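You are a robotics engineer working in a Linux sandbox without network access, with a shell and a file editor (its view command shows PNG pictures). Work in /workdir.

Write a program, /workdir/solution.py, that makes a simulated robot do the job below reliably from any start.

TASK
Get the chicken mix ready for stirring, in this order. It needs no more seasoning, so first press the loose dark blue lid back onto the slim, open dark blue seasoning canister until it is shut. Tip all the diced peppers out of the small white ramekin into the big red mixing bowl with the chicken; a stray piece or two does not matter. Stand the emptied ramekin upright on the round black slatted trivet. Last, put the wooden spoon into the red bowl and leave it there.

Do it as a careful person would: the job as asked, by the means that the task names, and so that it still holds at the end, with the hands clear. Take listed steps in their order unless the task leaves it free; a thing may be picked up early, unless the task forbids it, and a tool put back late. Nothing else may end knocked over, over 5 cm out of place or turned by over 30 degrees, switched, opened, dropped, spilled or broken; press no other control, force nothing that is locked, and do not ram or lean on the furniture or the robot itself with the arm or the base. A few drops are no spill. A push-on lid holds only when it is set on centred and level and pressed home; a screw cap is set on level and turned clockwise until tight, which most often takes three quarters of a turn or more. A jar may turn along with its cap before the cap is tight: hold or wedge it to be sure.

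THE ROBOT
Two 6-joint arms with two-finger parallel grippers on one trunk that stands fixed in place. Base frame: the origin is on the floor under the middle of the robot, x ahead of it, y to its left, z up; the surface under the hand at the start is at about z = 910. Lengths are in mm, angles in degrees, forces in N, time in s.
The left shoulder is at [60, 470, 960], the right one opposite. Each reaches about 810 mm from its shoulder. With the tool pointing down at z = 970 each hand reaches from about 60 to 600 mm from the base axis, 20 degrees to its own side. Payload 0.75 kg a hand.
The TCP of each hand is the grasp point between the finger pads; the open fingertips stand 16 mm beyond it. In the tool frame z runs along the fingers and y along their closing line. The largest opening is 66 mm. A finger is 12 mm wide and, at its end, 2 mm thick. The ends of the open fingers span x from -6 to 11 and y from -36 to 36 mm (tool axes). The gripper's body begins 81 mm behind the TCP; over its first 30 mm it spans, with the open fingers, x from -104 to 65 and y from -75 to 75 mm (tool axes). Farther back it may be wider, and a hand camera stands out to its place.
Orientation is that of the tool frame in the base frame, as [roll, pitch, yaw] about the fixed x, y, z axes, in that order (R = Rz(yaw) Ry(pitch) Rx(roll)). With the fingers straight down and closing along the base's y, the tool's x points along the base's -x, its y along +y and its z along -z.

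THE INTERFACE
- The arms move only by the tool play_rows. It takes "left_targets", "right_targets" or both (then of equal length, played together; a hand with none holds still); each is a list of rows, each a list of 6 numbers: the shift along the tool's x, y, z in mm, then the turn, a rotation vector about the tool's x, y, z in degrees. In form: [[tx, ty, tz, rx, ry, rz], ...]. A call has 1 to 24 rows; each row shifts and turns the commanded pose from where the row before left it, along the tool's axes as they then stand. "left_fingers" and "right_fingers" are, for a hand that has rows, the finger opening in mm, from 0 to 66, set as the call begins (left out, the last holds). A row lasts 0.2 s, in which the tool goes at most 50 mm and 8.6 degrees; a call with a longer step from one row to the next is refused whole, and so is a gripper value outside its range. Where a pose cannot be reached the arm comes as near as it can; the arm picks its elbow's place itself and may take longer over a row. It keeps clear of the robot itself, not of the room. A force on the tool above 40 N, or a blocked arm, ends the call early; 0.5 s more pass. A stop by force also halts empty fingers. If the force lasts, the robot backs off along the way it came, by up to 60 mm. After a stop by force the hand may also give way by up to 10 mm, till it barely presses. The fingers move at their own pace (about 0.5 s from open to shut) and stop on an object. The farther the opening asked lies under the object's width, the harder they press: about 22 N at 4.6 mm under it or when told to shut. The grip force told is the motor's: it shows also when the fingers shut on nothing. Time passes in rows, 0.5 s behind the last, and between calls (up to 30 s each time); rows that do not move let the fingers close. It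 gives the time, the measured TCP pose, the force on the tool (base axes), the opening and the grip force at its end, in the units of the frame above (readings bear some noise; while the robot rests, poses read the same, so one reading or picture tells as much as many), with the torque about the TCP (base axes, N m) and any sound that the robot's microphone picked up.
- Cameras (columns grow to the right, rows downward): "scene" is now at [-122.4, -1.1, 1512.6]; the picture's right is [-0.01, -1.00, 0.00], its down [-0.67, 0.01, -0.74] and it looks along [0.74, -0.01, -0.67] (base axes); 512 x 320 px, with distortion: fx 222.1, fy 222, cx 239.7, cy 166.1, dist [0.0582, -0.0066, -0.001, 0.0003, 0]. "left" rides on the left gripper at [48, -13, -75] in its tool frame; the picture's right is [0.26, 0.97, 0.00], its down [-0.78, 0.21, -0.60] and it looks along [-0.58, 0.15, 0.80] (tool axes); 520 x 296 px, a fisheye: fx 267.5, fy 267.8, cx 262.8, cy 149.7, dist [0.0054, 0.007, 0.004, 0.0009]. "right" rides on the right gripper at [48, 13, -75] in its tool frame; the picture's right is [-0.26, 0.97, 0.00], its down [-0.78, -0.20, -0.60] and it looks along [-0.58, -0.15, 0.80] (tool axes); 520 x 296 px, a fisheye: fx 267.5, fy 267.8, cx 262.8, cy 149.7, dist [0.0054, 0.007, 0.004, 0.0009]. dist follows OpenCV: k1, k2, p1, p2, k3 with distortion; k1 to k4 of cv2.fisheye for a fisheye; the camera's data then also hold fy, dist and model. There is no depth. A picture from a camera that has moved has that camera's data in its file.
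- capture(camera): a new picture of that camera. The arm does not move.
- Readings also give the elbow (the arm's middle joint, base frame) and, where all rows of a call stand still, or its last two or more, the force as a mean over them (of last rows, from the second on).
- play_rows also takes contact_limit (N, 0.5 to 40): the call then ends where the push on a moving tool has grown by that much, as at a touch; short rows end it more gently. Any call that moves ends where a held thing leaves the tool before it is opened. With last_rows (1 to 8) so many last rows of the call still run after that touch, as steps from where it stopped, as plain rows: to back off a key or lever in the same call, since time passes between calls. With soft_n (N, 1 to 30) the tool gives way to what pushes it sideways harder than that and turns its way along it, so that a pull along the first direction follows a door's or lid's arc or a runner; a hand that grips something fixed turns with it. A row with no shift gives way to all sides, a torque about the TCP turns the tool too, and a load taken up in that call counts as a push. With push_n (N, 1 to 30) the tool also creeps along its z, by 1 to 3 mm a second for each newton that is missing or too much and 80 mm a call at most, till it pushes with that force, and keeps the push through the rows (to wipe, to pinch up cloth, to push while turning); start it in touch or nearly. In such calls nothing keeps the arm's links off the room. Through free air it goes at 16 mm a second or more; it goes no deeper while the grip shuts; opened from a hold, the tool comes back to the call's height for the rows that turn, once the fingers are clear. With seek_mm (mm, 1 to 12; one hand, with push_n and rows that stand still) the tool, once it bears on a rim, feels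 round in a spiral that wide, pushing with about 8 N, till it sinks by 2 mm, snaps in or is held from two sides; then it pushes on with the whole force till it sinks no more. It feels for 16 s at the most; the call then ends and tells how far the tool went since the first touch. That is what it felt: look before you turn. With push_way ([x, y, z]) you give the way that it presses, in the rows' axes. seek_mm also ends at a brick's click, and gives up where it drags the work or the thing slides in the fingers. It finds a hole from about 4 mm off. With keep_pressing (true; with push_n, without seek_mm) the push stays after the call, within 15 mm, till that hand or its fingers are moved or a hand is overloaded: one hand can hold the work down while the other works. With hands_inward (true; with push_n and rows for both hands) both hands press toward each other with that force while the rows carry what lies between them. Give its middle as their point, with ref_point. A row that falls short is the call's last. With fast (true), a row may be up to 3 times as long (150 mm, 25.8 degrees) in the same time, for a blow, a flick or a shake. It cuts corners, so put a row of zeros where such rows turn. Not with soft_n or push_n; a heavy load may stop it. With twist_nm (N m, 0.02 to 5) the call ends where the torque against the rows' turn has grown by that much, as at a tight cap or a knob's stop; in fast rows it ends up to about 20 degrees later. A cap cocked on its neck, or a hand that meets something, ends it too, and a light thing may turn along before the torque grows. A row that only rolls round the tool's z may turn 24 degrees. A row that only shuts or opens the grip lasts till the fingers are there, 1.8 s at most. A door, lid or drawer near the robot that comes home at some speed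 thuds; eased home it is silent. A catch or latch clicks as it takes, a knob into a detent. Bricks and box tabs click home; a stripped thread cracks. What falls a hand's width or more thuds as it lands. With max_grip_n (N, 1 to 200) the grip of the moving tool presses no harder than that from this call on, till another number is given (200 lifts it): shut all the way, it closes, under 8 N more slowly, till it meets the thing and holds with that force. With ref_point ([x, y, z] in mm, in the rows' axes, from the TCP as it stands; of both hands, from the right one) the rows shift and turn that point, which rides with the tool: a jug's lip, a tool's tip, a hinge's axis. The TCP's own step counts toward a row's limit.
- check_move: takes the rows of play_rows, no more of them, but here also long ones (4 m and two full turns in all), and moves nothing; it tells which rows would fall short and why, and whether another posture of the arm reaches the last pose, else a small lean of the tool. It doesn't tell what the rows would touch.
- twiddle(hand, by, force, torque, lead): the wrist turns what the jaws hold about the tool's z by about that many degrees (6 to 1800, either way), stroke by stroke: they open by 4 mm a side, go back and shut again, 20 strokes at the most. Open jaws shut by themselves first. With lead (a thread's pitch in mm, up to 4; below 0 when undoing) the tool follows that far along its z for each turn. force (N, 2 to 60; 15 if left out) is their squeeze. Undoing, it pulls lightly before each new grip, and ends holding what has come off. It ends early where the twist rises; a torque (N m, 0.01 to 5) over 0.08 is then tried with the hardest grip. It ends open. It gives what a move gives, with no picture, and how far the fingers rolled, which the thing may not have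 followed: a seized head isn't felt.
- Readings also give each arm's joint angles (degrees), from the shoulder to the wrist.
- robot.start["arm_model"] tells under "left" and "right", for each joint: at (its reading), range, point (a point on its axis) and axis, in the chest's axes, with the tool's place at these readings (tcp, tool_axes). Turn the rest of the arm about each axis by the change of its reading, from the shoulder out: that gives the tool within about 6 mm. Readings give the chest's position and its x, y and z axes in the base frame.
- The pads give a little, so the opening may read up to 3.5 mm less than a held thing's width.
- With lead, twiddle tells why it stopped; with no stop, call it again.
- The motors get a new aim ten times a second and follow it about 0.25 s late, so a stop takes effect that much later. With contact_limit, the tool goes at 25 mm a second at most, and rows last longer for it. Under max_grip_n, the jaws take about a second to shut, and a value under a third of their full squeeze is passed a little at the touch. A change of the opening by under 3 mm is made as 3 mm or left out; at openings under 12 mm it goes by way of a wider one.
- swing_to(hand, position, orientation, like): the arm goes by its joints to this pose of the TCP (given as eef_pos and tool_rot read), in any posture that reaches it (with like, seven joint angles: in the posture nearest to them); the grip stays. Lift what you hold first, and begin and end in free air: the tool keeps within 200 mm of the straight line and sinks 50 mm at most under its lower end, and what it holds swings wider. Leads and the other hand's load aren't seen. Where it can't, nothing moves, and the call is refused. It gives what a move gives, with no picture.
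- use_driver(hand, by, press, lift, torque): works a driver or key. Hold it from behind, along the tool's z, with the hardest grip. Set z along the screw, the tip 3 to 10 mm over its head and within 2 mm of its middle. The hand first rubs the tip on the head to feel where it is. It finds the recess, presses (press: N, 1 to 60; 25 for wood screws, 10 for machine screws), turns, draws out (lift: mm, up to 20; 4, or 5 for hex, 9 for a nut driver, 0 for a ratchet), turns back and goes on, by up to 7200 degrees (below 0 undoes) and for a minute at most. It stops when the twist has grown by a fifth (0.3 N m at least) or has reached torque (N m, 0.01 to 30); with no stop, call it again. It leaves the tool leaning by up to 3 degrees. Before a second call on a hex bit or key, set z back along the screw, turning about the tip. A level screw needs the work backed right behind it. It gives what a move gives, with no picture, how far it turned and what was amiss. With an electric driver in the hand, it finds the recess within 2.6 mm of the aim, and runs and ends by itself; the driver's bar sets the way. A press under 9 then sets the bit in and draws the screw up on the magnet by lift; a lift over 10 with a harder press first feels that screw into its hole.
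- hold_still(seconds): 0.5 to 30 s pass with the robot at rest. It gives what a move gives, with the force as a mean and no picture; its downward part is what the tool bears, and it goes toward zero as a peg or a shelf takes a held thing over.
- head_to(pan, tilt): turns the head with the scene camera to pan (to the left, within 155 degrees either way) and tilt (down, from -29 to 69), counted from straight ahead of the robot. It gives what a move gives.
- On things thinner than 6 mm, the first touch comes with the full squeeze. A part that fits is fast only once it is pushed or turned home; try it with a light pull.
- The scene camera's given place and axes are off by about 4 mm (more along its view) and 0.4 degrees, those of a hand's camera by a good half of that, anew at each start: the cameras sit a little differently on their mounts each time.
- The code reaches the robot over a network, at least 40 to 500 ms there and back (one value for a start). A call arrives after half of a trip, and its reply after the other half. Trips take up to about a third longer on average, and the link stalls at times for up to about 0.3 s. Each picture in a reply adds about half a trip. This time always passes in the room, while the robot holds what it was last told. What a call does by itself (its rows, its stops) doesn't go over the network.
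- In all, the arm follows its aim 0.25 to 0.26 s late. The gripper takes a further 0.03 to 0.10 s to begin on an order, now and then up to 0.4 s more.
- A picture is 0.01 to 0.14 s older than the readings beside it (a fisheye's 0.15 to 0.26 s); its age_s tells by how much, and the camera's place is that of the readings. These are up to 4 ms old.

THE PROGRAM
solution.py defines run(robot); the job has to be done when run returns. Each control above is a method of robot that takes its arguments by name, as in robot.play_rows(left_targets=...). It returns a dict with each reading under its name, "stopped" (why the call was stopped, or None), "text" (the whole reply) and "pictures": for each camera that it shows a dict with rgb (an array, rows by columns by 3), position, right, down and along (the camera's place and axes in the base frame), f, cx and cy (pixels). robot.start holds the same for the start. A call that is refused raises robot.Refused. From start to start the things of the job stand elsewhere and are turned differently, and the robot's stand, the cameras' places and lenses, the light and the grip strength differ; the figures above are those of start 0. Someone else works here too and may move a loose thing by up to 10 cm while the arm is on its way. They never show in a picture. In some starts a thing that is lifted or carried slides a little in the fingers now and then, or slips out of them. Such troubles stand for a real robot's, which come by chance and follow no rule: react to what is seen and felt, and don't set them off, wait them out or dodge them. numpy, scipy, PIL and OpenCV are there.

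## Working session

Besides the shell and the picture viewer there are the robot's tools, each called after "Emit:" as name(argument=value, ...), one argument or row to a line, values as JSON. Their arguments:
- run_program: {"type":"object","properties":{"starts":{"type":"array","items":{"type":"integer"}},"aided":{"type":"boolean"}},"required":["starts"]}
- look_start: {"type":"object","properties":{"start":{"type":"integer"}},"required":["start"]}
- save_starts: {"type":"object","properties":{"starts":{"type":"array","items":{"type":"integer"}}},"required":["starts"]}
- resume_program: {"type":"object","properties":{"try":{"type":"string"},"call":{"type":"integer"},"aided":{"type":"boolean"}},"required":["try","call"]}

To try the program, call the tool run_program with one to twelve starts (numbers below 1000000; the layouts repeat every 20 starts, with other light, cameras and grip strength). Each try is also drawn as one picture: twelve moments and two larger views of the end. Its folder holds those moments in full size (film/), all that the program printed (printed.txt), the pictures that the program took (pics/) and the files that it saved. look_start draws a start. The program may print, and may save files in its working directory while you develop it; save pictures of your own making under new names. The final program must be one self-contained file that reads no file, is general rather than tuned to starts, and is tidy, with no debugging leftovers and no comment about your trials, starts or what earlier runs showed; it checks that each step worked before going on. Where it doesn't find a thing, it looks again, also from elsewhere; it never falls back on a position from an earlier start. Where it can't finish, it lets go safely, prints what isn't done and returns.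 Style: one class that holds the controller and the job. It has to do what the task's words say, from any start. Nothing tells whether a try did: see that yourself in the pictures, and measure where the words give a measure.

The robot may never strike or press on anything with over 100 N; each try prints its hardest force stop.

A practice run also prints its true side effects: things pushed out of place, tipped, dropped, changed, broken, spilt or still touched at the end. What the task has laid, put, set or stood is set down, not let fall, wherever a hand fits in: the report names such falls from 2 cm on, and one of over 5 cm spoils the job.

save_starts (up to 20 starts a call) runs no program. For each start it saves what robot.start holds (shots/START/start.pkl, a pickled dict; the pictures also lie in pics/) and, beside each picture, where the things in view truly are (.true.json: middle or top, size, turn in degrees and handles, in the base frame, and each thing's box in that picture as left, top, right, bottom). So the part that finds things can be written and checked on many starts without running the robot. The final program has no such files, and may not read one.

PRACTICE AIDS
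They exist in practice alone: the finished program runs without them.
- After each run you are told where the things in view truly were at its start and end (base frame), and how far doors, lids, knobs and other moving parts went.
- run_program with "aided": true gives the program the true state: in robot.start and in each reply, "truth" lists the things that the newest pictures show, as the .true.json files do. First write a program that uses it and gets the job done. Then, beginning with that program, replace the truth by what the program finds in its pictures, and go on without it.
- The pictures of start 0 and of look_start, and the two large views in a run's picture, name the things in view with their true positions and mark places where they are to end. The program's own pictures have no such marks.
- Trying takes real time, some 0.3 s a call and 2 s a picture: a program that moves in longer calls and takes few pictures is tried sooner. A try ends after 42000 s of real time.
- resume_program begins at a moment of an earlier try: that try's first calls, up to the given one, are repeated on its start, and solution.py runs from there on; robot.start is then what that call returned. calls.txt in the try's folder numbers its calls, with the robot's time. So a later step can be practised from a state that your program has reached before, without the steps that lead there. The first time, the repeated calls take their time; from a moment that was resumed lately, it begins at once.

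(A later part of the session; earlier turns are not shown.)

```bash
cd /workdir/dev; cat p1_arm.py
```

```text
class Cook:
    """Moves the arms, finds the things and does the job. A step that goes wrong raises RuntimeError."""

    def __init__(self, robot):
        self.robot = robot
        self.now = dict(robot.start)
        self.at, self.axes, self.surveyed, self.edge = {}, {}, {}, 0.0
        self.snapped = False
        self.arm = {hand: self.read_arm(hand) for hand in ("left", "right")}

    # ---------------------------------------------------------------- the arms

    def read_arm(self, hand):
        """An arm's geometry and state. 'aim' is its commanded pose; 'offsets' are how far its joints are from their readings."""
        model = self.robot.start["arm_model"][hand]
        chest = np.array(self.now["chest position"])
        used = [j for j, (low, high) in enumerate(model["range"]) if high > low]
        points = np.array(model["point"])[used] + chest
        return SimpleNamespace(
            used=used, at=np.array(model["at"])[used], limits=np.array(model["range"])[used],
            points=points, axes=unit(np.array(model["axis"])[used]), shoulder=points[1],
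            tcp=np.array(model["tcp"]) + chest, tool=Rotation.from_matrix(np.array(model["tool_axes"]).T).as_matrix(),
            home=self.reading(hand), aim=self.reading(hand), offsets=np.zeros(6), sightings=[], load=None,
            camera=self.find_camera(hand, self.robot.start["pictures"][hand]))

    def reading(self, hand):
        rot = Rotation.from_euler("xyz", self.now[hand + "_tool_rot"], degrees=True).as_matrix()
        return np.array(self.now[hand + "_eef_pos"], float), rot

    def joints(self, hand):
        """The true joint angles, worked out from the tool's reading, which is finer than their own."""
        arm = self.arm[hand]
        return self.inverse(hand, *self.reading(hand), np.array(self.now[hand + "_joint angles"])[arm.used]) + arm.offsets

    def pose(self, hand):
        return self.forward(hand, self.joints(hand))[:2]

    def command(self, hand, q):
        """The pose that the robot reads, and is told, when its joints truly are at q."""
        return self.forward(hand, q - self.arm[hand].offsets)[:2]

    def calibrate(self, hand, point, normal, place, doubts):
        """Fits the joints' offsets anew, adding that a point and a normal, seen in tool axes, are at 'place' and upright."""
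        arm = self.arm[hand]
        arm.sightings.append((self.joints(hand) - arm.offsets, point, normal, place, np.array(doubts)))
        for _ in range(4):
            rows, misses = [np.diag(1 / OFFSET_SPREAD)], [-arm.offsets / OFFSET_SPREAD]
            for q, point, normal, place, doubts in arm.sightings:
                pos, rot, jacobian = self.forward(hand, q + arm.offsets)
                slopes = np.vstack([jacobian[:3] + np.radians(np.cross(jacobian[3:].T, rot @ point)).T,
                                    np.cross(jacobian[3:].T, rot @ normal).T[:2]])
                miss = np.r_[place - pos - rot @ point, -np.degrees(rot @ normal)[:2]]
                trust = 1 / np.hypot(doubts, 0.4 * miss)
                rows.append(slopes * trust[:, None])
                misses.append(miss * trust)
            arm.offsets = arm.offsets + np.linalg.lstsq(np.vstack(rows), np.concatenate(misses), rcond=None)[0]

    def forward(self, hand, q):
        """The tool's place, axes and Jacobian at these joint angles."""
        arm = self.arm[hand]
        steps = Rotation.from_rotvec(arm.axes * (q - arm.at)[:, None], degrees=True).as_matrix()
        rot, shift, axes, points = np.eye(3), np.zeros(3), [], []
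        for step, axis, point in zip(steps, arm.axes, arm.points):
            axes.append(rot @ axis)
            points.append(rot @ point + shift)
            shift = shift + rot @ (point - step @ point)
            rot = rot @ step
        pos, axes = rot @ arm.tcp + shift, np.array(axes)
        return pos, rot @ arm.tool, np.vstack([np.radians(np.cross(axes, pos - points)).T, axes.T])

    def inverse(self, hand, pos, rot, q):
        """The joint angles for a pose that are reached by going on from q."""
        for _ in range(40):
            p, r, jacobian = self.forward(hand, q)
            miss = np.r_[pos - p, turn_between(r, rot)]
            step = np.linalg.solve(jacobian.T @ jacobian + 1e-4 * np.eye(6), jacobian.T @ miss)
            q = q + step * min(1.0, 15.0 / (np.abs(step).max() + 1e-9))
            if np.abs(step).max() < 2e-3:
                break
        return q

    def postures(self, hand, pos, rot):
        """The joint angles for a pose, with the wrist bent one way and the other."""
        q = self.inverse(hand, pos, rot, np.array([heading_of(self.wrist(hand, pos, rot)), 0, 110, 0, 45, 0.0]))
        both = [q, q * (1, 1, 1, 1, -1, 1) + (0, 0, 0, 180, 0, 180)]
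        return sorted(((q + 180) % 360 - 180 for q in both), key=lambda q: -q[4])

    def wrist(self, hand, pos, rot):
        return pos - TOOL_LENGTH * rot[:, 2] - self.arm[hand].shoulder

    def bearing(self, hand, pos):
        return heading_of(pos - self.arm[hand].shoulder)

    def clearance(self, pos, rot):
        """The least gap between the hand and the worktop or the things on it; fingers that are at work don't count."""
        points = pos + np.vstack([BODY, FINGERS]) @ rot.T
        least = (points[:, 2] - np.where(points[:, 0] > self.edge - 20, WORKTOP, STAND))[:len(BODY)].min()
        held = [arm.load.name for arm in self.arm.values() if arm.load]
        for name in {"canister", "ramekin", "bowl", "trivet"}.intersection(self.at).difference(held):
            radius, height = SIZE[name]
            outside, over = np.hypot(*(points - self.at[name]).T[:2]) - radius, points[:, 2] - WORKTOP - height
            gaps = np.maximum(outside, over)
            if name == "bowl":
                gaps = np.maximum(gaps, np.minimum(-outside - 20, over + 30))
            at_work = held or np.hypot(*(pos - self.at[name])[:2]) < radius + 10
            least = min(least, gaps[:len(BODY) if at_work else None].min())
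        return least

    def ways(self, hand, options, start=None):
        """Of the options (cost, choice, poses), those whose poses the arm can take in turn, the best first.

        Yields the whole cost, the choice and the joint angles at its first pose; with 'start' these follow on from those."""
        ranked = []
        for cost, choice, poses in options:
            spans = [np.linalg.norm(self.wrist(hand, *pose)) for pose in poses]
            if 170 < min(spans) and max(spans) < REACH + 50:
                gap = min(self.clearance(*pose) for pose in poses)
                strain = max(max(spans) - REACH + 15, 0) ** 2 / 30 + max(220 - min(spans), 0) + 2 * max(20 - gap, 0)
                ranked += [(cost + strain, choice, poses)] * int(gap > 3)
        for cost, choice, poses in sorted(ranked, key=lambda option: option[0]):
            approach = [self.above(hand, *poses[0])] if start is None else []
            for q in self.postures(hand, *poses[0]) if start is None else [start]:
                if self.can_follow(hand, q, approach + poses):
                    yield cost, choice, q

    def can_follow(self, hand, q, poses):
        """Whether the joints get through the poses from q, within their limits and with the wrist never straight."""
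        low, high = (self.arm[hand].limits + (6, -6)).T
        bent = np.sign(q[4])
        for pose in between([self.forward(hand, q)[:2], *poses], 150.0, 25.0):
            q = self.inverse(hand, *pose, q)
            if not ((low < q).all() and (q < high).all() and q[4] * bent > 15):
                return False
        return True

    def choose(self, hand, options, start=None):
        for _, choice, q in self.ways(hand, options, start):
            return choice, q
        raise RuntimeError("the %s hand has no way to get there" % hand)

    def choose_grip(self, hand, options, uses):
        """Like choose, counting in the best of the ways on from each grip, which uses(grip) gives."""
        least, best = np.inf, None
        for cost, grip, q in self.ways(hand, options):
            if cost > least - 15:
                break
            cost += next(self.ways(hand, uses(grip), q), (np.inf,))[0]
            if cost < least:
                least, best = cost, (grip, q)
        if not best:
            raise RuntimeError("the %s hand has no grip that would serve" % hand)
        return best

    # ---------------------------------------------------------------- moves

    def call(self, name, **args):
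        try:
            reply = getattr(self.robot, name)(**args)
        except self.robot.Refused as refusal:
            raise RuntimeError("%s was refused: %s" % (name, refusal)) from refusal
        self.now.update(reply)
        self.snapped = self.snapped or "snap" in reply["text"]
        return reply

    def play(self, hand, aims, fingers=None, rest=0, **options):
        """Leads the commanded pose through the aims."""
        arm = self.arm[hand]
        path = [arm.aim, *between([arm.aim, *aims], 48.0, 8.4)]
        rows = [np.r_[rot.T @ (to_pos - pos), rot.T @ turn_between(rot, to_rot)].tolist()
                for (pos, rot), (to_pos, to_rot) in zip(path, path[1:])] + [[0.0] * 6] * rest
        if fingers is not None:
            options[hand + "_fingers"] = float(fingers)
        for first in range(0, len(rows), 24):
            stopped = self.call("play_rows", **{hand + "_targets": rows[first:first + 24]}, **options)["stopped"]
            if stopped:
                arm.aim = self.reading(hand)
                raise RuntimeError(stopped)
        arm.aim = path[-1]

    def lag(self, hand, q):
        """How far each joint sags, and how far its command must lead it before it moves."""
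        _, rot, jacobian = self.forward(hand, q)
        lever = (np.degrees(jacobian[2]) - 120 * np.cross(jacobian[3:].T, rot[:, 2])[:, 2]) / 100
        return SAG * lever, FRICTION + LOADED_FRICTION * np.abs(lever)

    def move(self, hand, *poses, step=30.0, swing=6.0, **options):
        """Takes the tool through the poses in straight lines, with commands that make up for the joints' lag."""
        q, aims = self.joints(hand), []
        for pos, rot in between([self.pose(hand), *poses], step, swing):
            before, q = q, self.inverse(hand, pos, rot, q)
            sag, friction = self.lag(hand, q)
            aims.append(self.command(hand, q + sag + friction * np.clip((q - before) / 0.03, -1, 1)))
        self.play(hand, aims, **options)

    def settle(self, hand, pos, rot, within=0.8, tries=3, **options):
        """Moves to a pose, then nudges the joints that are still off until the tool is that near."""
        self.move(hand, (pos, rot), **options)
        arm, goal = self.arm[hand], self.inverse(hand, pos, rot, self.joints(hand))
        sag, friction = self.lag(hand, goal)
        lever = np.linalg.norm(self.forward(hand, goal)[2][:3], axis=0) + 0.8
        last = np.full(6, np.inf)
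        for _ in range(tries):
            p, r = self.pose(hand)
            if np.linalg.norm(p - pos) < within and np.linalg.norm(turn_between(r, rot)) < 0.7:
                break
            q = self.joints(hand)
            lead = self.inverse(hand, *arm.aim, goal) + arm.offsets - q - sag
            way = np.sign(goal - q)
            stuck = (np.abs(q - last) < 0.03) & (lead * way > 0)
            push = np.minimum(np.maximum(lead * way, 0.7 * friction) + 0.05 * stuck, friction + 0.6)
            lagging = np.abs(goal - q) * lever > 0.45 * within
            last = q
            self.play(hand, [self.command(hand, goal + sag + np.where(lagging, way * push, 0.5 * lead))])

    def press(self, hand, pos, rot, *forces):
        """With the tool touching at this pose, bends the joints so that it pushes straight down with each force in turn."""
        q = self.inverse(hand, pos, rot, self.joints(hand))
        sag, friction = self.lag(hand, q)
        bend = -np.degrees(self.forward(hand, q)[2][2]) / 1000 / STIFFNESS
        self.play(hand, [self.command(hand, q + sag + force * bend + friction * np.clip(50 * bend, -1, 1)) for force in forces])

    def lower(self, hand, pos, rot, doubt=8.0):
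        """Goes down to about this pose until the hand, or what it holds, is borne; then takes the push off."""
        self.move(hand, (pos + (doubt + 4) * Z, rot), step=12)
        self.move(hand, (pos + doubt * Z, rot), step=2)
        pos, free = self.pose(hand)
        for down in np.arange(3.0, 2 * doubt + 6, 3.0):
            self.move(hand, (pos - down * Z, free), step=2)
            if self.pose(hand)[0][2] > pos[2] - down + 3.5:
                break
        self.move(hand, self.pose(hand))

    def grip(self, hand, opening):
        self.play(hand, [], fingers=opening, rest=4)

    def above(self, hand, pos, rot, height=CLEAR_HEIGHT):
        """The pose raised to a height, and drawn in towards the shoulder if the arm is too short for that."""
        pos = np.array([pos[0], pos[1], max(pos[2], height)])
        wrist = self.wrist(hand, pos, rot)
        too_far = np.hypot(*wrist[:2]) - np.sqrt(REACH ** 2 - wrist[2] ** 2)
        return pos - max(too_far, 0.0) * unit(wrist * (1, 1, 0)), rot

    def rise(self, hand, height=CLEAR_HEIGHT, **options):
        pos, rot = self.pose(hand)
        self.move(hand, *(self.above(hand, pos, rot, z) for z in np.linspace(pos[2], height, 4)[1:]), **options)

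    def travel(self, hand, pos, rot, q, fingers=None):
        """Takes the empty hand over everything to a pose, in the posture of the joint angles q."""
        arm = self.arm[hand]
        if self.pose(hand)[0][2] < CLEAR_HEIGHT - 15:
            self.rise(hand)
        q = self.inverse(hand, *self.above(hand, pos, rot), q)
        high, like = self.command(hand, q), np.zeros(7)
        like[arm.used] = q - arm.offsets
        angles = Rotation.from_matrix(high[1]).as_euler("xyz", degrees=True)
        stopped = self.call("swing_to", hand=hand, position=high[0].tolist(), orientation=angles.tolist(), like=like.tolist())["stopped"]
        arm.aim = self.reading(hand) if stopped else high
        if stopped:
            raise RuntimeError(stopped)
        self.move(hand, (pos, rot), fingers=fingers)

    def park(self, hand):
        arm = self.arm[hand]
        if np.linalg.norm(self.pose(hand)[0] - arm.home[0]) > 30:
            self.travel(hand, *arm.home, arm.at, fingers=66)
```

```bash
cd /workdir/dev; cat p2_see.py
```

```text
    # ---------------------------------------------------------------- pictures

    @staticmethod
    def axes_of(picture):
        return Rotation.from_matrix(np.array([picture[k] for k in ("right", "down", "along")]).T).as_matrix()

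    @staticmethod
    def view_of(picture, pos, rot):
        """The picture with the worktop's grey made white, and its camera; 'free' marks what may be used."""
        rgb = picture["rgb"].astype(np.float32)
        light = rgb.mean(2)
        grey = np.ptp(rgb, axis=2) <= np.maximum(0.3 * light, 8)
        low, high = np.percentile(light[grey], [60, 92])
        white = np.median(rgb[grey & (light >= low) & (light <= high)], axis=0) + 1e-3
        return SimpleNamespace(
            rgb=rgb / white, pos=pos, rot=rot, focus=np.array([picture["f"], picture["fy"]]),
            centre=np.array([picture["cx"], picture["cy"]]), dist=picture["dist"],
            on_hand=picture["model"] == "fisheye", free=np.ones(light.shape, np.float32), shades={})

    def camera_pose(self, hand):
        (pos, rot), (offset, axes) = self.pose(hand), self.arm[hand].camera
        return pos + rot @ offset, rot @ axes

    def look(self, camera):
        picture = self.call("capture", camera=camera)["pictures"][camera]
        if camera == "scene":
            return self.view_of(picture, np.array(picture["position"]), self.axes_of(picture))
        view, (pos, rot) = self.view_of(picture, *self.camera_pose(camera)), self.pose(camera)
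        blade = [(9, -1, 17.5), (-2.5, -1, 17.5), (9, 3.5, 17.5), (-28, 5.5, -54), (20, 23, -36), (22, 3, -36), (-15, 26, -60)]
        knuckle = [(20, 4, -32), (20, 30, -32), (30, 5, -44), (30, 30, -44), (30, 5, -60), (30, 32, -60), (-28, 5.5, -60), (-20, 40, -70)]
        for side, corners in product((-1, 1), (blade, knuckle)):
            corners = (corners + self.now[camera + "_width"] / 2 * Y) * (1, side, 1)
            self.hide(view, pos + corners @ rot.T)
        return view

    def hide(self, view, corners):
        """Leaves out the part of a view that a convex body covers."""
        points = np.concatenate([(corners[:, None] * t + corners * (1 - t)).reshape(-1, 3) for t in (0.25, 0.5)])
        hull = cv2.convexHull(self.project(view, points).round().astype(np.int32))
        cv2.fillConvexPoly(view.free, hull, 0.0)
        cv2.polylines(view.free, [hull], True, 0.0, 4)

    @staticmethod
    def project(view, points):
        x, y, z = np.moveaxis((points - view.pos) @ view.rot, -1, 0)
        if view.on_hand:
            r = np.hypot(x, y) + 1e-9
            angle = np.arctan2(r, z)
            gain = angle * np.polyval([*view.dist[::-1], 1.0], np.minimum(angle, 1.3) ** 2) / r
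            x, y = x * gain, y * gain
        else:
            k1, k2, p1, p2, k3 = view.dist
            x, y = np.array([x, y]) / np.maximum(z, 1e-6)
            r2 = np.minimum(x * x + y * y, 3.0)
            gain = np.polyval([k3, k2, k1, 1.0], r2) + np.clip(2 * p1 * y + 2 * p2 * x, -0.1, 0.1)
            x, y = x * gain + p2 * r2, y * gain + p1 * r2
        return np.stack([x, y], -1) * view.focus + view.centre

    @staticmethod
    def sample(image, pixels, outside="nearest"):
        return map_coordinates(image, [pixels[..., 1], pixels[..., 0]], order=1, mode=outside)

    @staticmethod
    def shade(view, name):
        """How much each pixel is of a colour, from 0 to 1; 'darkness', 'warmth' and 'coolness' are for finding edges."""
        if not view.shades:
            r, g, b = np.moveaxis(cv2.GaussianBlur(view.rgb, (0, 0), 0.6), 2, 0)
            light = (r + g + b) / 3
            view.shades = {"darkness": -light, "warmth": r + g - 2 * b, "coolness": 2 * b - r - g}
            r, g, b = np.array([r, g, b]) / (light + 0.04)
            view.shades.update(
                red=ramp(r - g, 0.3, 0.7) * ramp(g - b, 0.3, 0.1),
                blue=ramp(b - r, 0.08, 0.22) * ramp(light, 0.95, 0.7),
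                wood=ramp(r - b, 0.15, 0.36) * ramp(r - g, 0.0, 0.09) * ramp(g - b, 0.04, 0.14),
                green=ramp(g - np.maximum(r, b), 0.03, 0.2) * ramp(g - b, 0.2, 0.4),
                greenish=ramp(g - b, 0.2, 0.5),
                pepper=ramp(np.maximum(r, g) - b, 0.2, 0.5),
                pale=ramp(light, 0.6, 0.85) * ramp(np.ptp([r, g, b], axis=0), 0.2, 0.1),
                dark=ramp(light, 0.72, 0.5) * ramp(np.ptp([r, g, b], axis=0), 0.4, 0.25))
        return view.shades[name]

    def likeness(self, view, looks, places, yaws):
        """How well each of the places, turned by its yaw from the way to the camera, has the colours of a thing."""
        score = 1.0
        yaws = np.radians(heading_of((view.pos - places).T) + yaws)[:, None]
        cos, sin = np.cos(yaws), np.sin(yaws)
        for words, points in looks:
            x, y, z = points.T
            pixels = self.project(view, places[:, None] + np.stack([cos * x - sin * y, sin * x + cos * y, z + 0 * cos], -1))
            seen = self.sample(view.free, pixels, "constant")
            shade = self.sample(self.shade(view, words.split()[-1]), pixels)
            hidden = np.maximum(0.4 * len(points) - seen.sum(1), 0.0)
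            share = (shade * seen).sum(1) / (seen.sum(1) + hidden)
            if words.startswith("not"):
                share = 1 - share
            elif words.startswith("some"):
                share = np.minimum(0.2 + 3 * share + hidden / (0.4 * len(points)), 1.0)
            score = score * share
        return score

    def spot(self, view, name, near, reach):
        """The place within reach of 'near' that looks most like the thing, or None."""
        least, looks = LOOKS[name]
        steps = np.arange(-reach, reach + 1, 7.0)
        places = near + np.array([*product(steps, steps, (0,))])
        pixels = self.project(view, places + looks[0][1][0, 2] * Z)
        places = places[(np.abs(pixels - view.centre) < 1.2 * view.centre).all(1) & (places[:, 0] > 150)]
        if not len(places):
            return None
        places = places[np.argsort(-self.likeness(view, looks[:2], places, 0.0))[:200]]
        turns = np.arange(0, 360, 3.0) if "spoon" in name else np.zeros(1)
        places, yaws = np.repeat(places, len(turns), 0), np.tile(turns, len(places))
        # A hand's camera is not quite where it is read, so for it the distance is searched as well.
        five = range(-2, 3)
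        around = np.array([*product(five, five, five if view.on_hand else (0,), five if "spoon" in name else (0,))])
        for step in (3.0, 1.5, 0.75):
            best = self.likeness(view, looks, places, yaws).argmax()
            places = places[best] + step * (around[:, :3] * (1, 1, 0) + around[:, 2:3] * 0.015 * (places[best] - view.pos))
            yaws = yaws[best] + 0.4 * step * around[:, 3]
        scores = self.likeness(view, looks, places, yaws)
        top = scores >= 0.98 * scores.max()
        pos = places[top].mean(0)
        found = SimpleNamespace(pos=pos, rot=turn(Z, heading_of(view.pos - pos) + yaws[top].mean()), score=scores.max())
        return found if found.score > least * (0.6 if view.on_hand else 1.0) else None

    def fit(self, view, outline, pos, rot, spread, reaches=(10, 5, 3, 2)):
        """Shifts and turns an outline onto the edges in a view.

        outline(eye) gives (shade, points, tangents) for each edge, across which that shade falls off.
        'spread' tells how far the pose may be off; 'reaches' are the pixels searched in each round."""
        x, spread = np.zeros(6), np.array(spread, float)

        def place(x, points):
            return self.project(view, pos + x[:3] + points @ (turn(x[3:]) @ rot).T)

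        for reach in reaches:
            steps = np.arange(-reach - 1, reach + 1.01, 0.25)
            parts = []
            for shade, points, tangents in outline((turn(x[3:]) @ rot).T @ (view.pos - pos - x[:3])):
                at = place(x, points)
                out = unit(place(x, points + 0.3 * tangents) - at) @ [[0, 1], [-1, 0]]
                lines = at[:, None] + out[:, None] * steps[:, None]
                fall = -4 * gaussian_filter1d(self.sample(self.shade(view, shade), lines), 2.0, order=1, mode="nearest")
                fall *= self.sample(view.free, lines, "constant") > 0.9
                best = (fall * np.exp(-0.5 * (steps / reach) ** 2)).argmax(1)
                for _ in range(3):
                    best = np.clip(best, 1, len(steps) - 2)
                    before, peak, after = (fall[np.arange(len(best)), best + k] for k in (-1, 0, 1))
                    shift = steps[best] + 0.25 * np.clip((after - before) / (2 * (2 * peak - before - after) + 1e-9), -1, 1)
                    best = best + (after > peak) - (before > peak)
                seen = self.sample(view.free, at, "constant") > 0.9
                strong = seen & (peak > 0.015) & (before > 0) & (after > 0)
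                parts.append((points, at + out * shift[:, None], out, strong * np.minimum(peak / 0.05, 1.0), seen))
            points, edges, normals, weights, seen = (np.concatenate(part) for part in zip(*parts))
            scale = 0.2 * reach
            for _ in range(6):
                at = place(x, points)
                miss = ((edges - at) * normals).sum(1)
                slopes = np.stack([((place(x + 0.01 * d, points) - at) * normals).sum(1) / 0.01 for d in np.eye(6)], 1)
                trust = weights / (1 + (miss / scale) ** 2) ** 2 / (1.5 * scale) ** 2
                x += np.linalg.solve(slopes.T @ (slopes * trust[:, None]) + np.diag(spread ** -2),
                                     slopes.T @ (trust * miss) - x / spread ** 2)
        hits = (np.abs(miss) < 0.8) & (weights > 0)
        return SimpleNamespace(pos=pos + x[:3], rot=turn(x[3:]) @ rot, match=hits.sum() / max(seen.sum(), 0.3 * len(seen)))

    @staticmethod
    def arc(shade, radius, height, degrees):
        return shade, circle(radius, height, degrees), circle(1.0, 0.0, degrees + 90)

    @staticmethod
    def line(shade, a, b, count, trim):
        return shade, a + np.outer(np.linspace(trim, 1 - trim, count), b - a), np.tile(unit(b - a), (count, 1))

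    def outline(self, name, eye):
        """The edges that a thing shows to an eye, about the middle of its rim (of the spoon: of its head)."""
        around = np.arange(-180, 180, 3.0)
        if name == "spoon":
            side = unit(np.cross(eye, X))
            neck, end = -50 * X, -248 * X
            oval = np.array([41.0, 24.5, 1.0])
            head = around[np.abs(around) < 160]
            return [("warmth", circle(1, 6, head) * oval, unit(circle(1, 0, head + 90) * oval)),
                    self.line("warmth", neck + 5.3 * side, end + 6.4 * side, 50, 0.01),
                    self.line("warmth", end - 6.4 * side, neck - 5.3 * side, 50, 0.01)]
        if name == "ramekin":
            return [self.arc("darkness", 44.2, 0.0, around)]
        radius = SIZE[name][0]
        facing = np.degrees(np.arccos(min(radius / np.hypot(eye[0], eye[1]), 1.0)))
        near = heading_of(eye) + around[np.abs(around) < facing - 10]
        far = heading_of(eye) + around[np.abs(around) >= facing]
        if name == "canister":
            return [self.arc("warmth", radius, -4.3, near[::2]), self.arc("warmth", radius - 0.2, 0.0, far),
                    self.arc("darkness", radius - 1.8, -0.5, around)]
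        # The lid's upper edge is rounded, and a held lid is seen nearly edge on or from beneath.
        _, points, tangents = self.arc("darkness", radius - 1.5, -1.5, far if eye[2] > 0 else near)
        tangents = tangents if eye[2] > 0 else -tangents
        _, lower, along = self.arc("darkness", radius, -7.0, near if eye[2] > -7 else far)
        left, right = circle(radius, 0.0, heading_of(eye) + np.array([-facing, facing]))
        sides = [self.line("darkness", right - 7 * Z, right - Z, 5, 0.2), self.line("darkness", left - Z, left - 7 * Z, 5, 0.2)]
        return [("darkness", points + 1.5 * unit(np.cross(points - eye, tangents)), tangents),
                ("darkness", lower, along if eye[2] > -7 else -along)] + sides * int(facing > 50)

    def find_camera(self, hand, picture):
        """Where a hand's camera really sits on the tool, from the fingers in its picture."""
        pos, rot = self.reading(hand)
        view = self.view_of(picture, rot.T @ (picture["position"] - pos), rot.T @ self.axes_of(picture))
        finger = [(14.72, 15.56, -15), (8.18, 2.52, 16.74), (8.18, 0, 16.74), (-1.38, -0.06, 16.59), (-18.08, 4.5, -30)]
        edges = []
        for side in (-1, 1):
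            corners = (finger + self.now[hand + "_width"] / 2 * Y) * (1, side, 1)
            for a, b, count, trim in ((0, 1, 16, 0.1), (2, 3, 8, 0.2), (3, 4, 16, 0.08)):
                edges.append(self.line("darkness", *corners[[a, b][::side]], count, trim))
        tool = self.fit(view, lambda eye: edges, np.zeros(3), np.eye(3), [2.5, 2.5, 3, 0.2, 0.2, 0.2], (16, 10, 5, 3, 2))
        return tool.rot.T @ (view.pos - tool.pos), tool.rot.T @ view.rot
```

```bash
cd /workdir/dev; sed -n 1,330p p3_job.py
```

```text
    # ---------------------------------------------------------------- finding things

    def views(self):
        """Pictures of the worktop for as long as they are wanted: from the head, then with it turned, then from the free hands."""
        yield self.look("scene")
        free = [hand for hand, arm in self.arm.items() if not arm.load]
        for hand in free:
            self.park(hand)
        for pan, tilt in ((0, 50), (-30, 45), (30, 45)):
            self.call("head_to", pan=pan, tilt=tilt)
            view = self.look("scene")
            self.call("head_to", pan=0, tilt=42)
            yield view
        for hand, ahead in product(free, (400.0, 520.0, 280.0)):
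            pose = np.array([ahead, 0.5 * self.arm[hand].shoulder[1], CLEAR_HEIGHT]), leaning(0.0, 36.0, 180.0)
            self.travel(hand, *pose, self.choose(hand, [(0, None, [pose])])[1], fingers=66)
            view = self.look(hand)
            self.park(hand)
            yield view

    def survey(self, *names):
        """Finds things on the worktop, about their last places first."""
        missing = list(names)
        for view in self.views():
            for name in tuple(missing):
                found = name in self.at and self.spot(view, name, self.at[name] * (1, 1, 0) + WORKTOP * Z, 150)
                found = found or self.spot(view, name, MIDDLE, 700)
                if found and found.score > LOOKS[name][0]:
                    self.note(name, found)
                    self.surveyed[name] = found.pos
                    missing.remove(name)
            if not missing:
                return
        raise RuntimeError("can't see the " + " or the ".join(missing))

    def has_moved(self, name):
        """Whether the head's camera, looking past the arm, shows a big thing away from its last place."""
        found = self.spot(self.look("scene"), name, self.at[name], 130)
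        if found and np.linalg.norm(found.pos - self.at[name]) > 22:
            self.note(name, found)
            return True
        return False

    def note(self, name, found):
        self.at[name], self.axes[name] = found.pos, found.rot

    def best_fit(self, view, name, starts, spread):
        """The fit of a thing's outline that matches best, from these poses."""
        best = None
        for start, reaches in product(starts, ((10, 5, 3, 2), (20, 12, 6, 3, 2))):
            found = self.fit(view, lambda eye: self.outline(name, eye), *start, spread, reaches)
            best = found if not best or found.match > best.match else best
            if best.match > 0.9:
                break
        return best

    def sight(self, hand, name, search=0.0, view=None):
        """Measures a thing with a hand's camera, searching that far about its last place; gives how far it was off.

        The things stand level on the worktop, so what the picture says to the contrary goes to correct the arm."""
        view = view or self.look(hand)
        rim = (10.0 if name == "spoon" else SIZE[name][1]) * Z
        starts = [(self.at[name] + rim, self.axes["spoon"] if name == "spoon" else np.eye(3))]
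        seen = search and self.spot(view, name, self.at[name], search)
        if seen:
            starts += [(view.pos + far * (seen.pos + rim - view.pos), seen.rot) for far in (1.0, 1.15, 0.87)]
        elif search and name == "ramekin":  # when empty, it has no colour to be spotted by
            starts += [(starts[0][0] + (x, y, 0), np.eye(3)) for x, y in product((0, 22, -22, 44, -44), repeat=2)]
        shift, tilt = (10.0, 3.0) if search else (2.5, 1.0)
        found = self.best_fit(view, name, starts, [shift, shift, shift, tilt, tilt, 5.0 if name == "spoon" else 0.01])
        if found.match < (0.6 if search else 0.35):
            raise RuntimeError("the %s can't be made out" % name)
        pos, rot = self.pose(hand)
        point, axes = rot.T @ (found.pos - pos), rot.T @ found.rot
        if search and name != "spoon" and name in self.surveyed:
            self.calibrate(hand, point, axes[:, 2], self.surveyed[name] + rim, (12.0, 12.0, 2.5, 1.0, 1.0))
            pos, rot = self.pose(hand)
            view.pos, view.rot = self.camera_pose(hand)
        found.pos, found.rot = pos + rot @ point - rim, rot @ axes
        off = np.linalg.norm(found.pos - self.at[name])
        self.note(name, found)
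        return off

    def find(self, hand, name):
        """Sights a thing on arriving over it, looking again from higher up and either side if need be."""
        pos, rot = self.pose(hand)
        for aside in (45, -45):
            try:
                return self.sight(hand, name, 130)
            except RuntimeError:
                self.move(hand, self.above(hand, pos + aside * rot[:, 1], rot, pos[2] + 40))
        return self.sight(hand, name, 130)

    # ---------------------------------------------------------------- holding things

    def hand_for(self, name):
        return "left" if self.at[name][1] > 0 else "right"

    def take_up(self, hand, name, opening, play, rim, axes=np.eye(3)):
        """Notes how a thing sits in the hand that has just shut on it, how it may swing there about x and y, and the opening that frees it."""
        pos, rot = self.pose(hand)
        self.surveyed.pop(name, None)
        self.arm[hand].load = SimpleNamespace(name=name, opening=opening, play=play, taken_at=self.joints(hand),
                                              pos=rot.T @ (rim - pos), rot=rot.T @ axes)
        if not self.holds(hand):
            raise RuntimeError("the fingers have missed the %s" % name)

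    def holds(self, hand):
        """Whether the fingers still have the thing; a grip that has gone slack is shut again first."""
        if self.now[hand + "_finger_force"] < 3.0:
            self.grip(hand, 0)
        return self.now[hand + "_width"] > 1.0 and self.now[hand + "_finger_force"] > 3.0

    def check_load(self, hand, spread=3.0):
        """Looks how the held thing sits in the fingers now."""
        load = self.arm[hand].load
        if not self.holds(hand):
            raise RuntimeError("the %s has slipped out" % load.name)
        view = self.look(hand)
        pos, rot = self.pose(hand)
        swings = sorted({(x * load.play[0], y * load.play[1], 0) for x, y in product(range(-2, 3), repeat=2)}, key=np.linalg.norm)
        starts = [(pos + rot @ (TIP + turn(swing) @ (load.pos - TIP)), rot @ turn(swing) @ load.rot) for swing in swings]
        found = self.best_fit(view, load.name, starts, [spread] * 5 + [spread if load.name == "spoon" else 0.01])
        if found.match > 0.5:
            load.pos, load.rot = rot.T @ (found.pos - pos), rot.T @ found.rot
        elif load.name == "lid":
            raise RuntimeError("the lid hangs askew in the fingers")
        return view

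    def let_go(self, hand):
        """Opens the fingers and draws them away from the thing."""
        load, self.arm[hand].load = self.arm[hand].load, None
        self.grip(hand, load.opening)
        if self.now[hand + "_finger_force"] > 2.0:
            # The gripper leaves out very small changes, so the opening is asked for again from farther in.
            self.grip(hand, self.now[hand + "_width"] - 3.5)
            self.grip(hand, load.opening)
        pos, rot = self.pose(hand)
        away = -unit(rot[:, 2] * (1, 1, 0)) if load.name == "lid" else Z
        self.move(hand, (pos + 38 * away, rot), step=7)

    def put_back(self, hand):
        """Sets what the hand still holds down where it came from; what has slipped out is expected beneath the hand."""
        load = self.arm[hand].load
        if self.holds(hand):
            pos, rot, _ = self.forward(hand, load.taken_at)
            if np.linalg.norm((self.pose(hand)[0] - pos)[:2]) > 15:
                self.rise(hand, 1090.0, step=15)
                here, turned = self.pose(hand)
                if np.linalg.norm(turn_between(turned, rot)) > 120:  # a hand that has rolled over must go back the way it came
                    self.move(hand, (here, self.forward(hand, (self.joints(hand) + load.taken_at) / 2)[1]), (here, rot))
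                self.move(hand, self.above(hand, pos, rot, 1090.0), step=20)
            self.move(hand, (pos + 12 * Z, rot), step=15)
            self.move(hand, (pos + Z, rot), step=3)
        pos, rot = self.pose(hand)
        self.at[load.name] = (pos + rot @ load.pos) * (1, 1, 0) + WORKTOP * Z
        self.let_go(hand)

    # ---------------------------------------------------------------- the lid
    # The lid is wider than the jaws open, so it is slid part way over the worktop's edge and taken by its faces.

    @staticmethod
    def raking(centre, heading, lean, ahead, up):
        """The pose that has the fingertips so far beyond and above a point, to pull it against the heading."""
        rot = leaning(heading, lean)
        return centre + ahead * flat(heading) + up * Z - rot @ HEEL, rot

    @staticmethod
    def edgewise(hand, tips, heading, pitch):
        """The pose with the fingers nearly level, one above the other, and the camera on the upper side."""
        rot = leaning(heading, 90.0 - pitch, 90.0 if hand == "right" else -90.0)
        return tips - rot @ TIP, rot

    def put_lid_on(self):
        for _ in range(8):
            self.clear_hands()
            self.survey("canister", "bowl")
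            hand, inside = self.hand_for("canister"), self.lid_inside()
            inward = abs(self.arm[hand].shoulder[1] - self.at["lid"][1])
            if inside < 22 and 210 < inward < 400:
                self.take_lid(hand)
                return self.set_lid(hand)
            self.pull_lid(hand, (17 if inside < 60 and 210 < inward < 400 else 38) - inside)
        raise RuntimeError("the lid won't come to the worktop's edge")

    def lid_inside(self):
        """Finds the loose lid, and tells how far its middle lies behind the worktop's front edge, the last steep rise in brightness."""
        for view in self.views():
            self.hide(view, self.at["canister"] + np.vstack([rings(0, 33), rings(110, 33)]))
            seen = self.spot(view, "lid", MIDDLE, 700)
            top = seen and self.best_fit(view, "lid", [(seen.pos + 7 * Z, np.eye(3))], [3, 3] + [0.01] * 4)
            if top and top.match > 0.75:
                break
        else:
            raise RuntimeError("can't see the lid")
        lid = self.at["lid"] = self.surveyed["lid"] = top.pos - 7 * Z
        steps, sides = np.arange(170.0 - lid[0], 25.0), np.r_[-120:-44:5, 45:121:5]
        light = -self.sample(self.shade(view, "darkness"), self.project(view, lid + steps[:, None, None] * X + sides[:, None] * Y))
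        rise = gaussian_filter1d(np.median(np.log(light + 0.02), axis=1), 2.0, order=1)
        steep = np.flatnonzero(rise > 0.02)
        if not len(steep):
            raise RuntimeError("can't see the worktop's edge")
        steep = steep[steep > steep[-1] - 12]
        inside = -steps[steep[rise[steep].argmax()]]
        self.edge = lid[0] - inside
        return inside

    def lid_room(self, a, b):
        """The least gap between the lid and the canister or the bowl's foot, on the way from a to b."""
        way = np.linspace(a, b, 15)
        return min(np.hypot(*(way - self.at[name]).T[:2]).min() - apart for name, apart in (("canister", 67), ("bowl", 110)))

    def lid_shifts(self, hand, forward):
        """The free ways for the lid, with their costs: to the edge where the hand can get at it, or round what is in the way."""
        lid, shoulder = self.at["lid"], self.arm[hand].shoulder[1]
        places = [(20 * (inward < 235), np.array([lid[0] + forward, shoulder - np.sign(shoulder) * inward, lid[2]]))
                  for inward in (*range(240, 381, 35), np.clip(abs(shoulder - lid[1]), 220, 390))]
        goal = places[0][1]
        for place in lid + circle(80, 0, np.arange(90, 271, 30)):
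            if place[0] > goal[0]:
                places.append((120 + 0.1 * np.linalg.norm(goal - place) + 2 * max(40 - self.lid_room(place, goal), 0), place))
        return [(cost + 0.05 * np.linalg.norm(place - lid), place - lid) for cost, place in places
                if self.lid_room(lid, place) > min(self.lid_room(lid, lid) - 2, 12)]

    def pull_lid(self, hand, forward):
        """Pulls the lid on with the open fingers hooked behind it or, where there is no room for that, with the shut ones on it."""
        def options(hook, offsets):
            for (cost, shift), offset, lean in product(self.lid_shifts(hand, forward), offsets, range(0, 49, 12)):
                lid, heading = self.at["lid"], heading_of(-shift) + offset
                poses = [self.raking(lid + part * shift, heading, lean, 32 * hook, 0) for part in np.linspace(0, 1, 8)]
                cost += 0.3 * abs(offset) + 0.1 * lean + 70 * (1 - hook)
                yield cost, (hook, shift, heading, lean), [self.raking(lid, heading, lean, -10 - lean, 60), *poses]

        def at(part, ahead, up):
            return self.raking(self.at["lid"] + part * shift, heading, lean, ahead * hook, up)

        (hook, shift, heading, lean), q = self.choose(hand, [*options(1, range(-24, 25, 12)), *options(0, range(-120, 121, 30))])
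        self.travel(hand, *self.raking(self.at["lid"], heading, lean, -10 - lean, 60), q, fingers=44)
        if self.find(hand, "lid") < 22:
            self.move(hand, at(0, 38, 25), at(0, 38, 10), fingers=44 * hook)
            self.move(hand, at(0, 38, 0), step=4)
            for part in np.linspace(0, 1, 2 + int(np.linalg.norm(shift) / 45)):
                up = self.pose(hand)[0][2] - at(part, 29, 0)[0][2]
                self.move(hand, at(part, 29, max(up - (2 if hook else 5), -1)), step=4 + 0.04 * np.linalg.norm(shift))
            self.move(hand, at(1, 35, up + 3), at(1, 35, 28), step=10)
            self.at["lid"] = self.at["lid"] + shift

    def take_lid(self, hand):
        side = -np.sign(self.arm[hand].shoulder[1])

        def at(back, up, aside):
            return self.edgewise(hand, self.at["lid"] + turn(Z, -12 * side) @ (-back, aside * side, 3.5 + up), -12 * side, 14.0)

        _, q = self.choose(hand, [(0, None, [at(75, 35, 0), at(20, 0, 0)])])
        self.travel(hand, *at(75, 35, 0), q, fingers=66)
        view = self.look(hand)
        self.sight(hand, "lid", 80, view)
        upside_down = self.lid_shows_skirt(view)
        if self.at["lid"][0] > self.edge + 34:
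            raise RuntimeError("the lid has been moved")
        self.settle(hand, *at(56, 18, 8), 1.5, 1, fingers=36)
        self.sight(hand, "lid", 30)
        self.settle(hand, *at(44, 0, 7), 1.2, 2, fingers=24)
        self.sight(hand, "lid")
        self.settle(hand, *at(24, 0, 7), 1.0, 2, step=6)
        self.grip(hand, 0)
        pos, rot = self.pose(hand)
        tilt, tips = turn(rot[:, 0], 16.0 * side), pos + rot @ TIP
        centre = tilt @ ((self.at["lid"] - tips) * (1, 1, 0) + self.now[hand + "_width"] / 2 * Z)
        if upside_down:
            centre, tilt = centre - 7 * tilt[:, 2], tilt @ turn(X, 180)
        self.take_up(hand, "lid", 46, (8, 0), tips + centre, tilt)
        half, level = (turn(rot[:, 0], -degrees * side) @ rot for degrees in (8, 16))
        self.move(hand, (pos + 12 * Z, rot), (pos + 25 * (X + Z), half), (pos + 45 * (X + Z), level), step=10)
        self.check_load(hand)

    def lid_shows_skirt(self, view):
        """Whether the lid lies upside down: the inside of its far skirt then makes a band much darker than its middle."""
        top, axes = self.at["lid"] + 7 * Z, self.axes["lid"]
        far = heading_of((top - view.pos) @ axes) + np.arange(-50.0, 51.0, 4.0)
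        band, middle = (-np.median(self.sample(self.shade(view, "darkness"), self.project(view, top + points @ axes.T)))
                        for points in (circle(33, -2.5, far), circle(14, 0, far)))
        return band < 0.5 * middle

    def set_lid(self, hand):
        """Lays the lid on the canister's rim, short of the middle so that the lower finger stays outside the wall."""
        load, (pos, start) = self.arm[hand].load, self.pose(hand)
        upside_down = (start @ load.rot)[2, 2] < 0

        def at(back, up):
            rot = self.edgewise(hand, 0.0, heading, 5.0)[1] @ turn(Z, 180.0 * upside_down)
            rot = turn(np.degrees(np.cross(rot @ load.rot[:, 2], Z))) @ rot
            short = 35.0 + back - flat(heading) @ rot @ (load.pos - TIP)
            return self.at["canister"] + (110 + up) * Z - short * flat(heading) - rot @ load.pos, rot

        def sight_canister(search):
            view = self.check_load(hand)
            pos, rot = self.pose(hand)
            self.hide(view, pos + (load.pos + np.vstack([rings(0, 35), rings(-7, 35)]) @ load.rot.T) @ rot.T)
            return self.sight(hand, "canister", search, view)

        high, options = (pos + 10 * X) * (1, 1, 0) + (WORKTOP + 150) * Z, []
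        for heading, roll in product(range(-40, 41, 10), (90, -90) if upside_down else (0,)):
            way = [(high, start), (high, start @ turn(Z, roll)), at(20, 65)]
            options.append((0.2 * abs(heading), (heading, way), [*way, at(0, 7), at(30, 7)]))
        (heading, way), _ = self.choose(hand, options, self.joints(hand))
        self.move(hand, *way)
        if sight_canister(130) > 12:
            self.move(hand, at(20, 65))
            sight_canister(40)
        self.settle(hand, *at(0, 40 if upside_down else 32), 1.5, 1)
        sight_canister(0)
        self.settle(hand, *at(0, 7), 1.0, 2, step=5)
        self.let_go(hand)

    def lid_is_on(self):
        """Whether the head's camera shows the canister with the lid on it rather than open."""
        self.clear_hands()
        if "canister" not in self.at:
            return False
        place = self.at["lidded canister"] = self.at["canister"] * (1, 1, 0) + WORKTOP * Z
        if self.spot(self.look("scene"), "canister", place, 130):
            return False
        self.survey("lidded canister")
        self.at["canister"] = self.at["lidded canister"]
        return True

    def look_down_on_lid(self, hand):
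        """Measures the lid on the canister from straight above; gives the shift that would centre it, if the rim shows beside it."""
        def over(heading):
```

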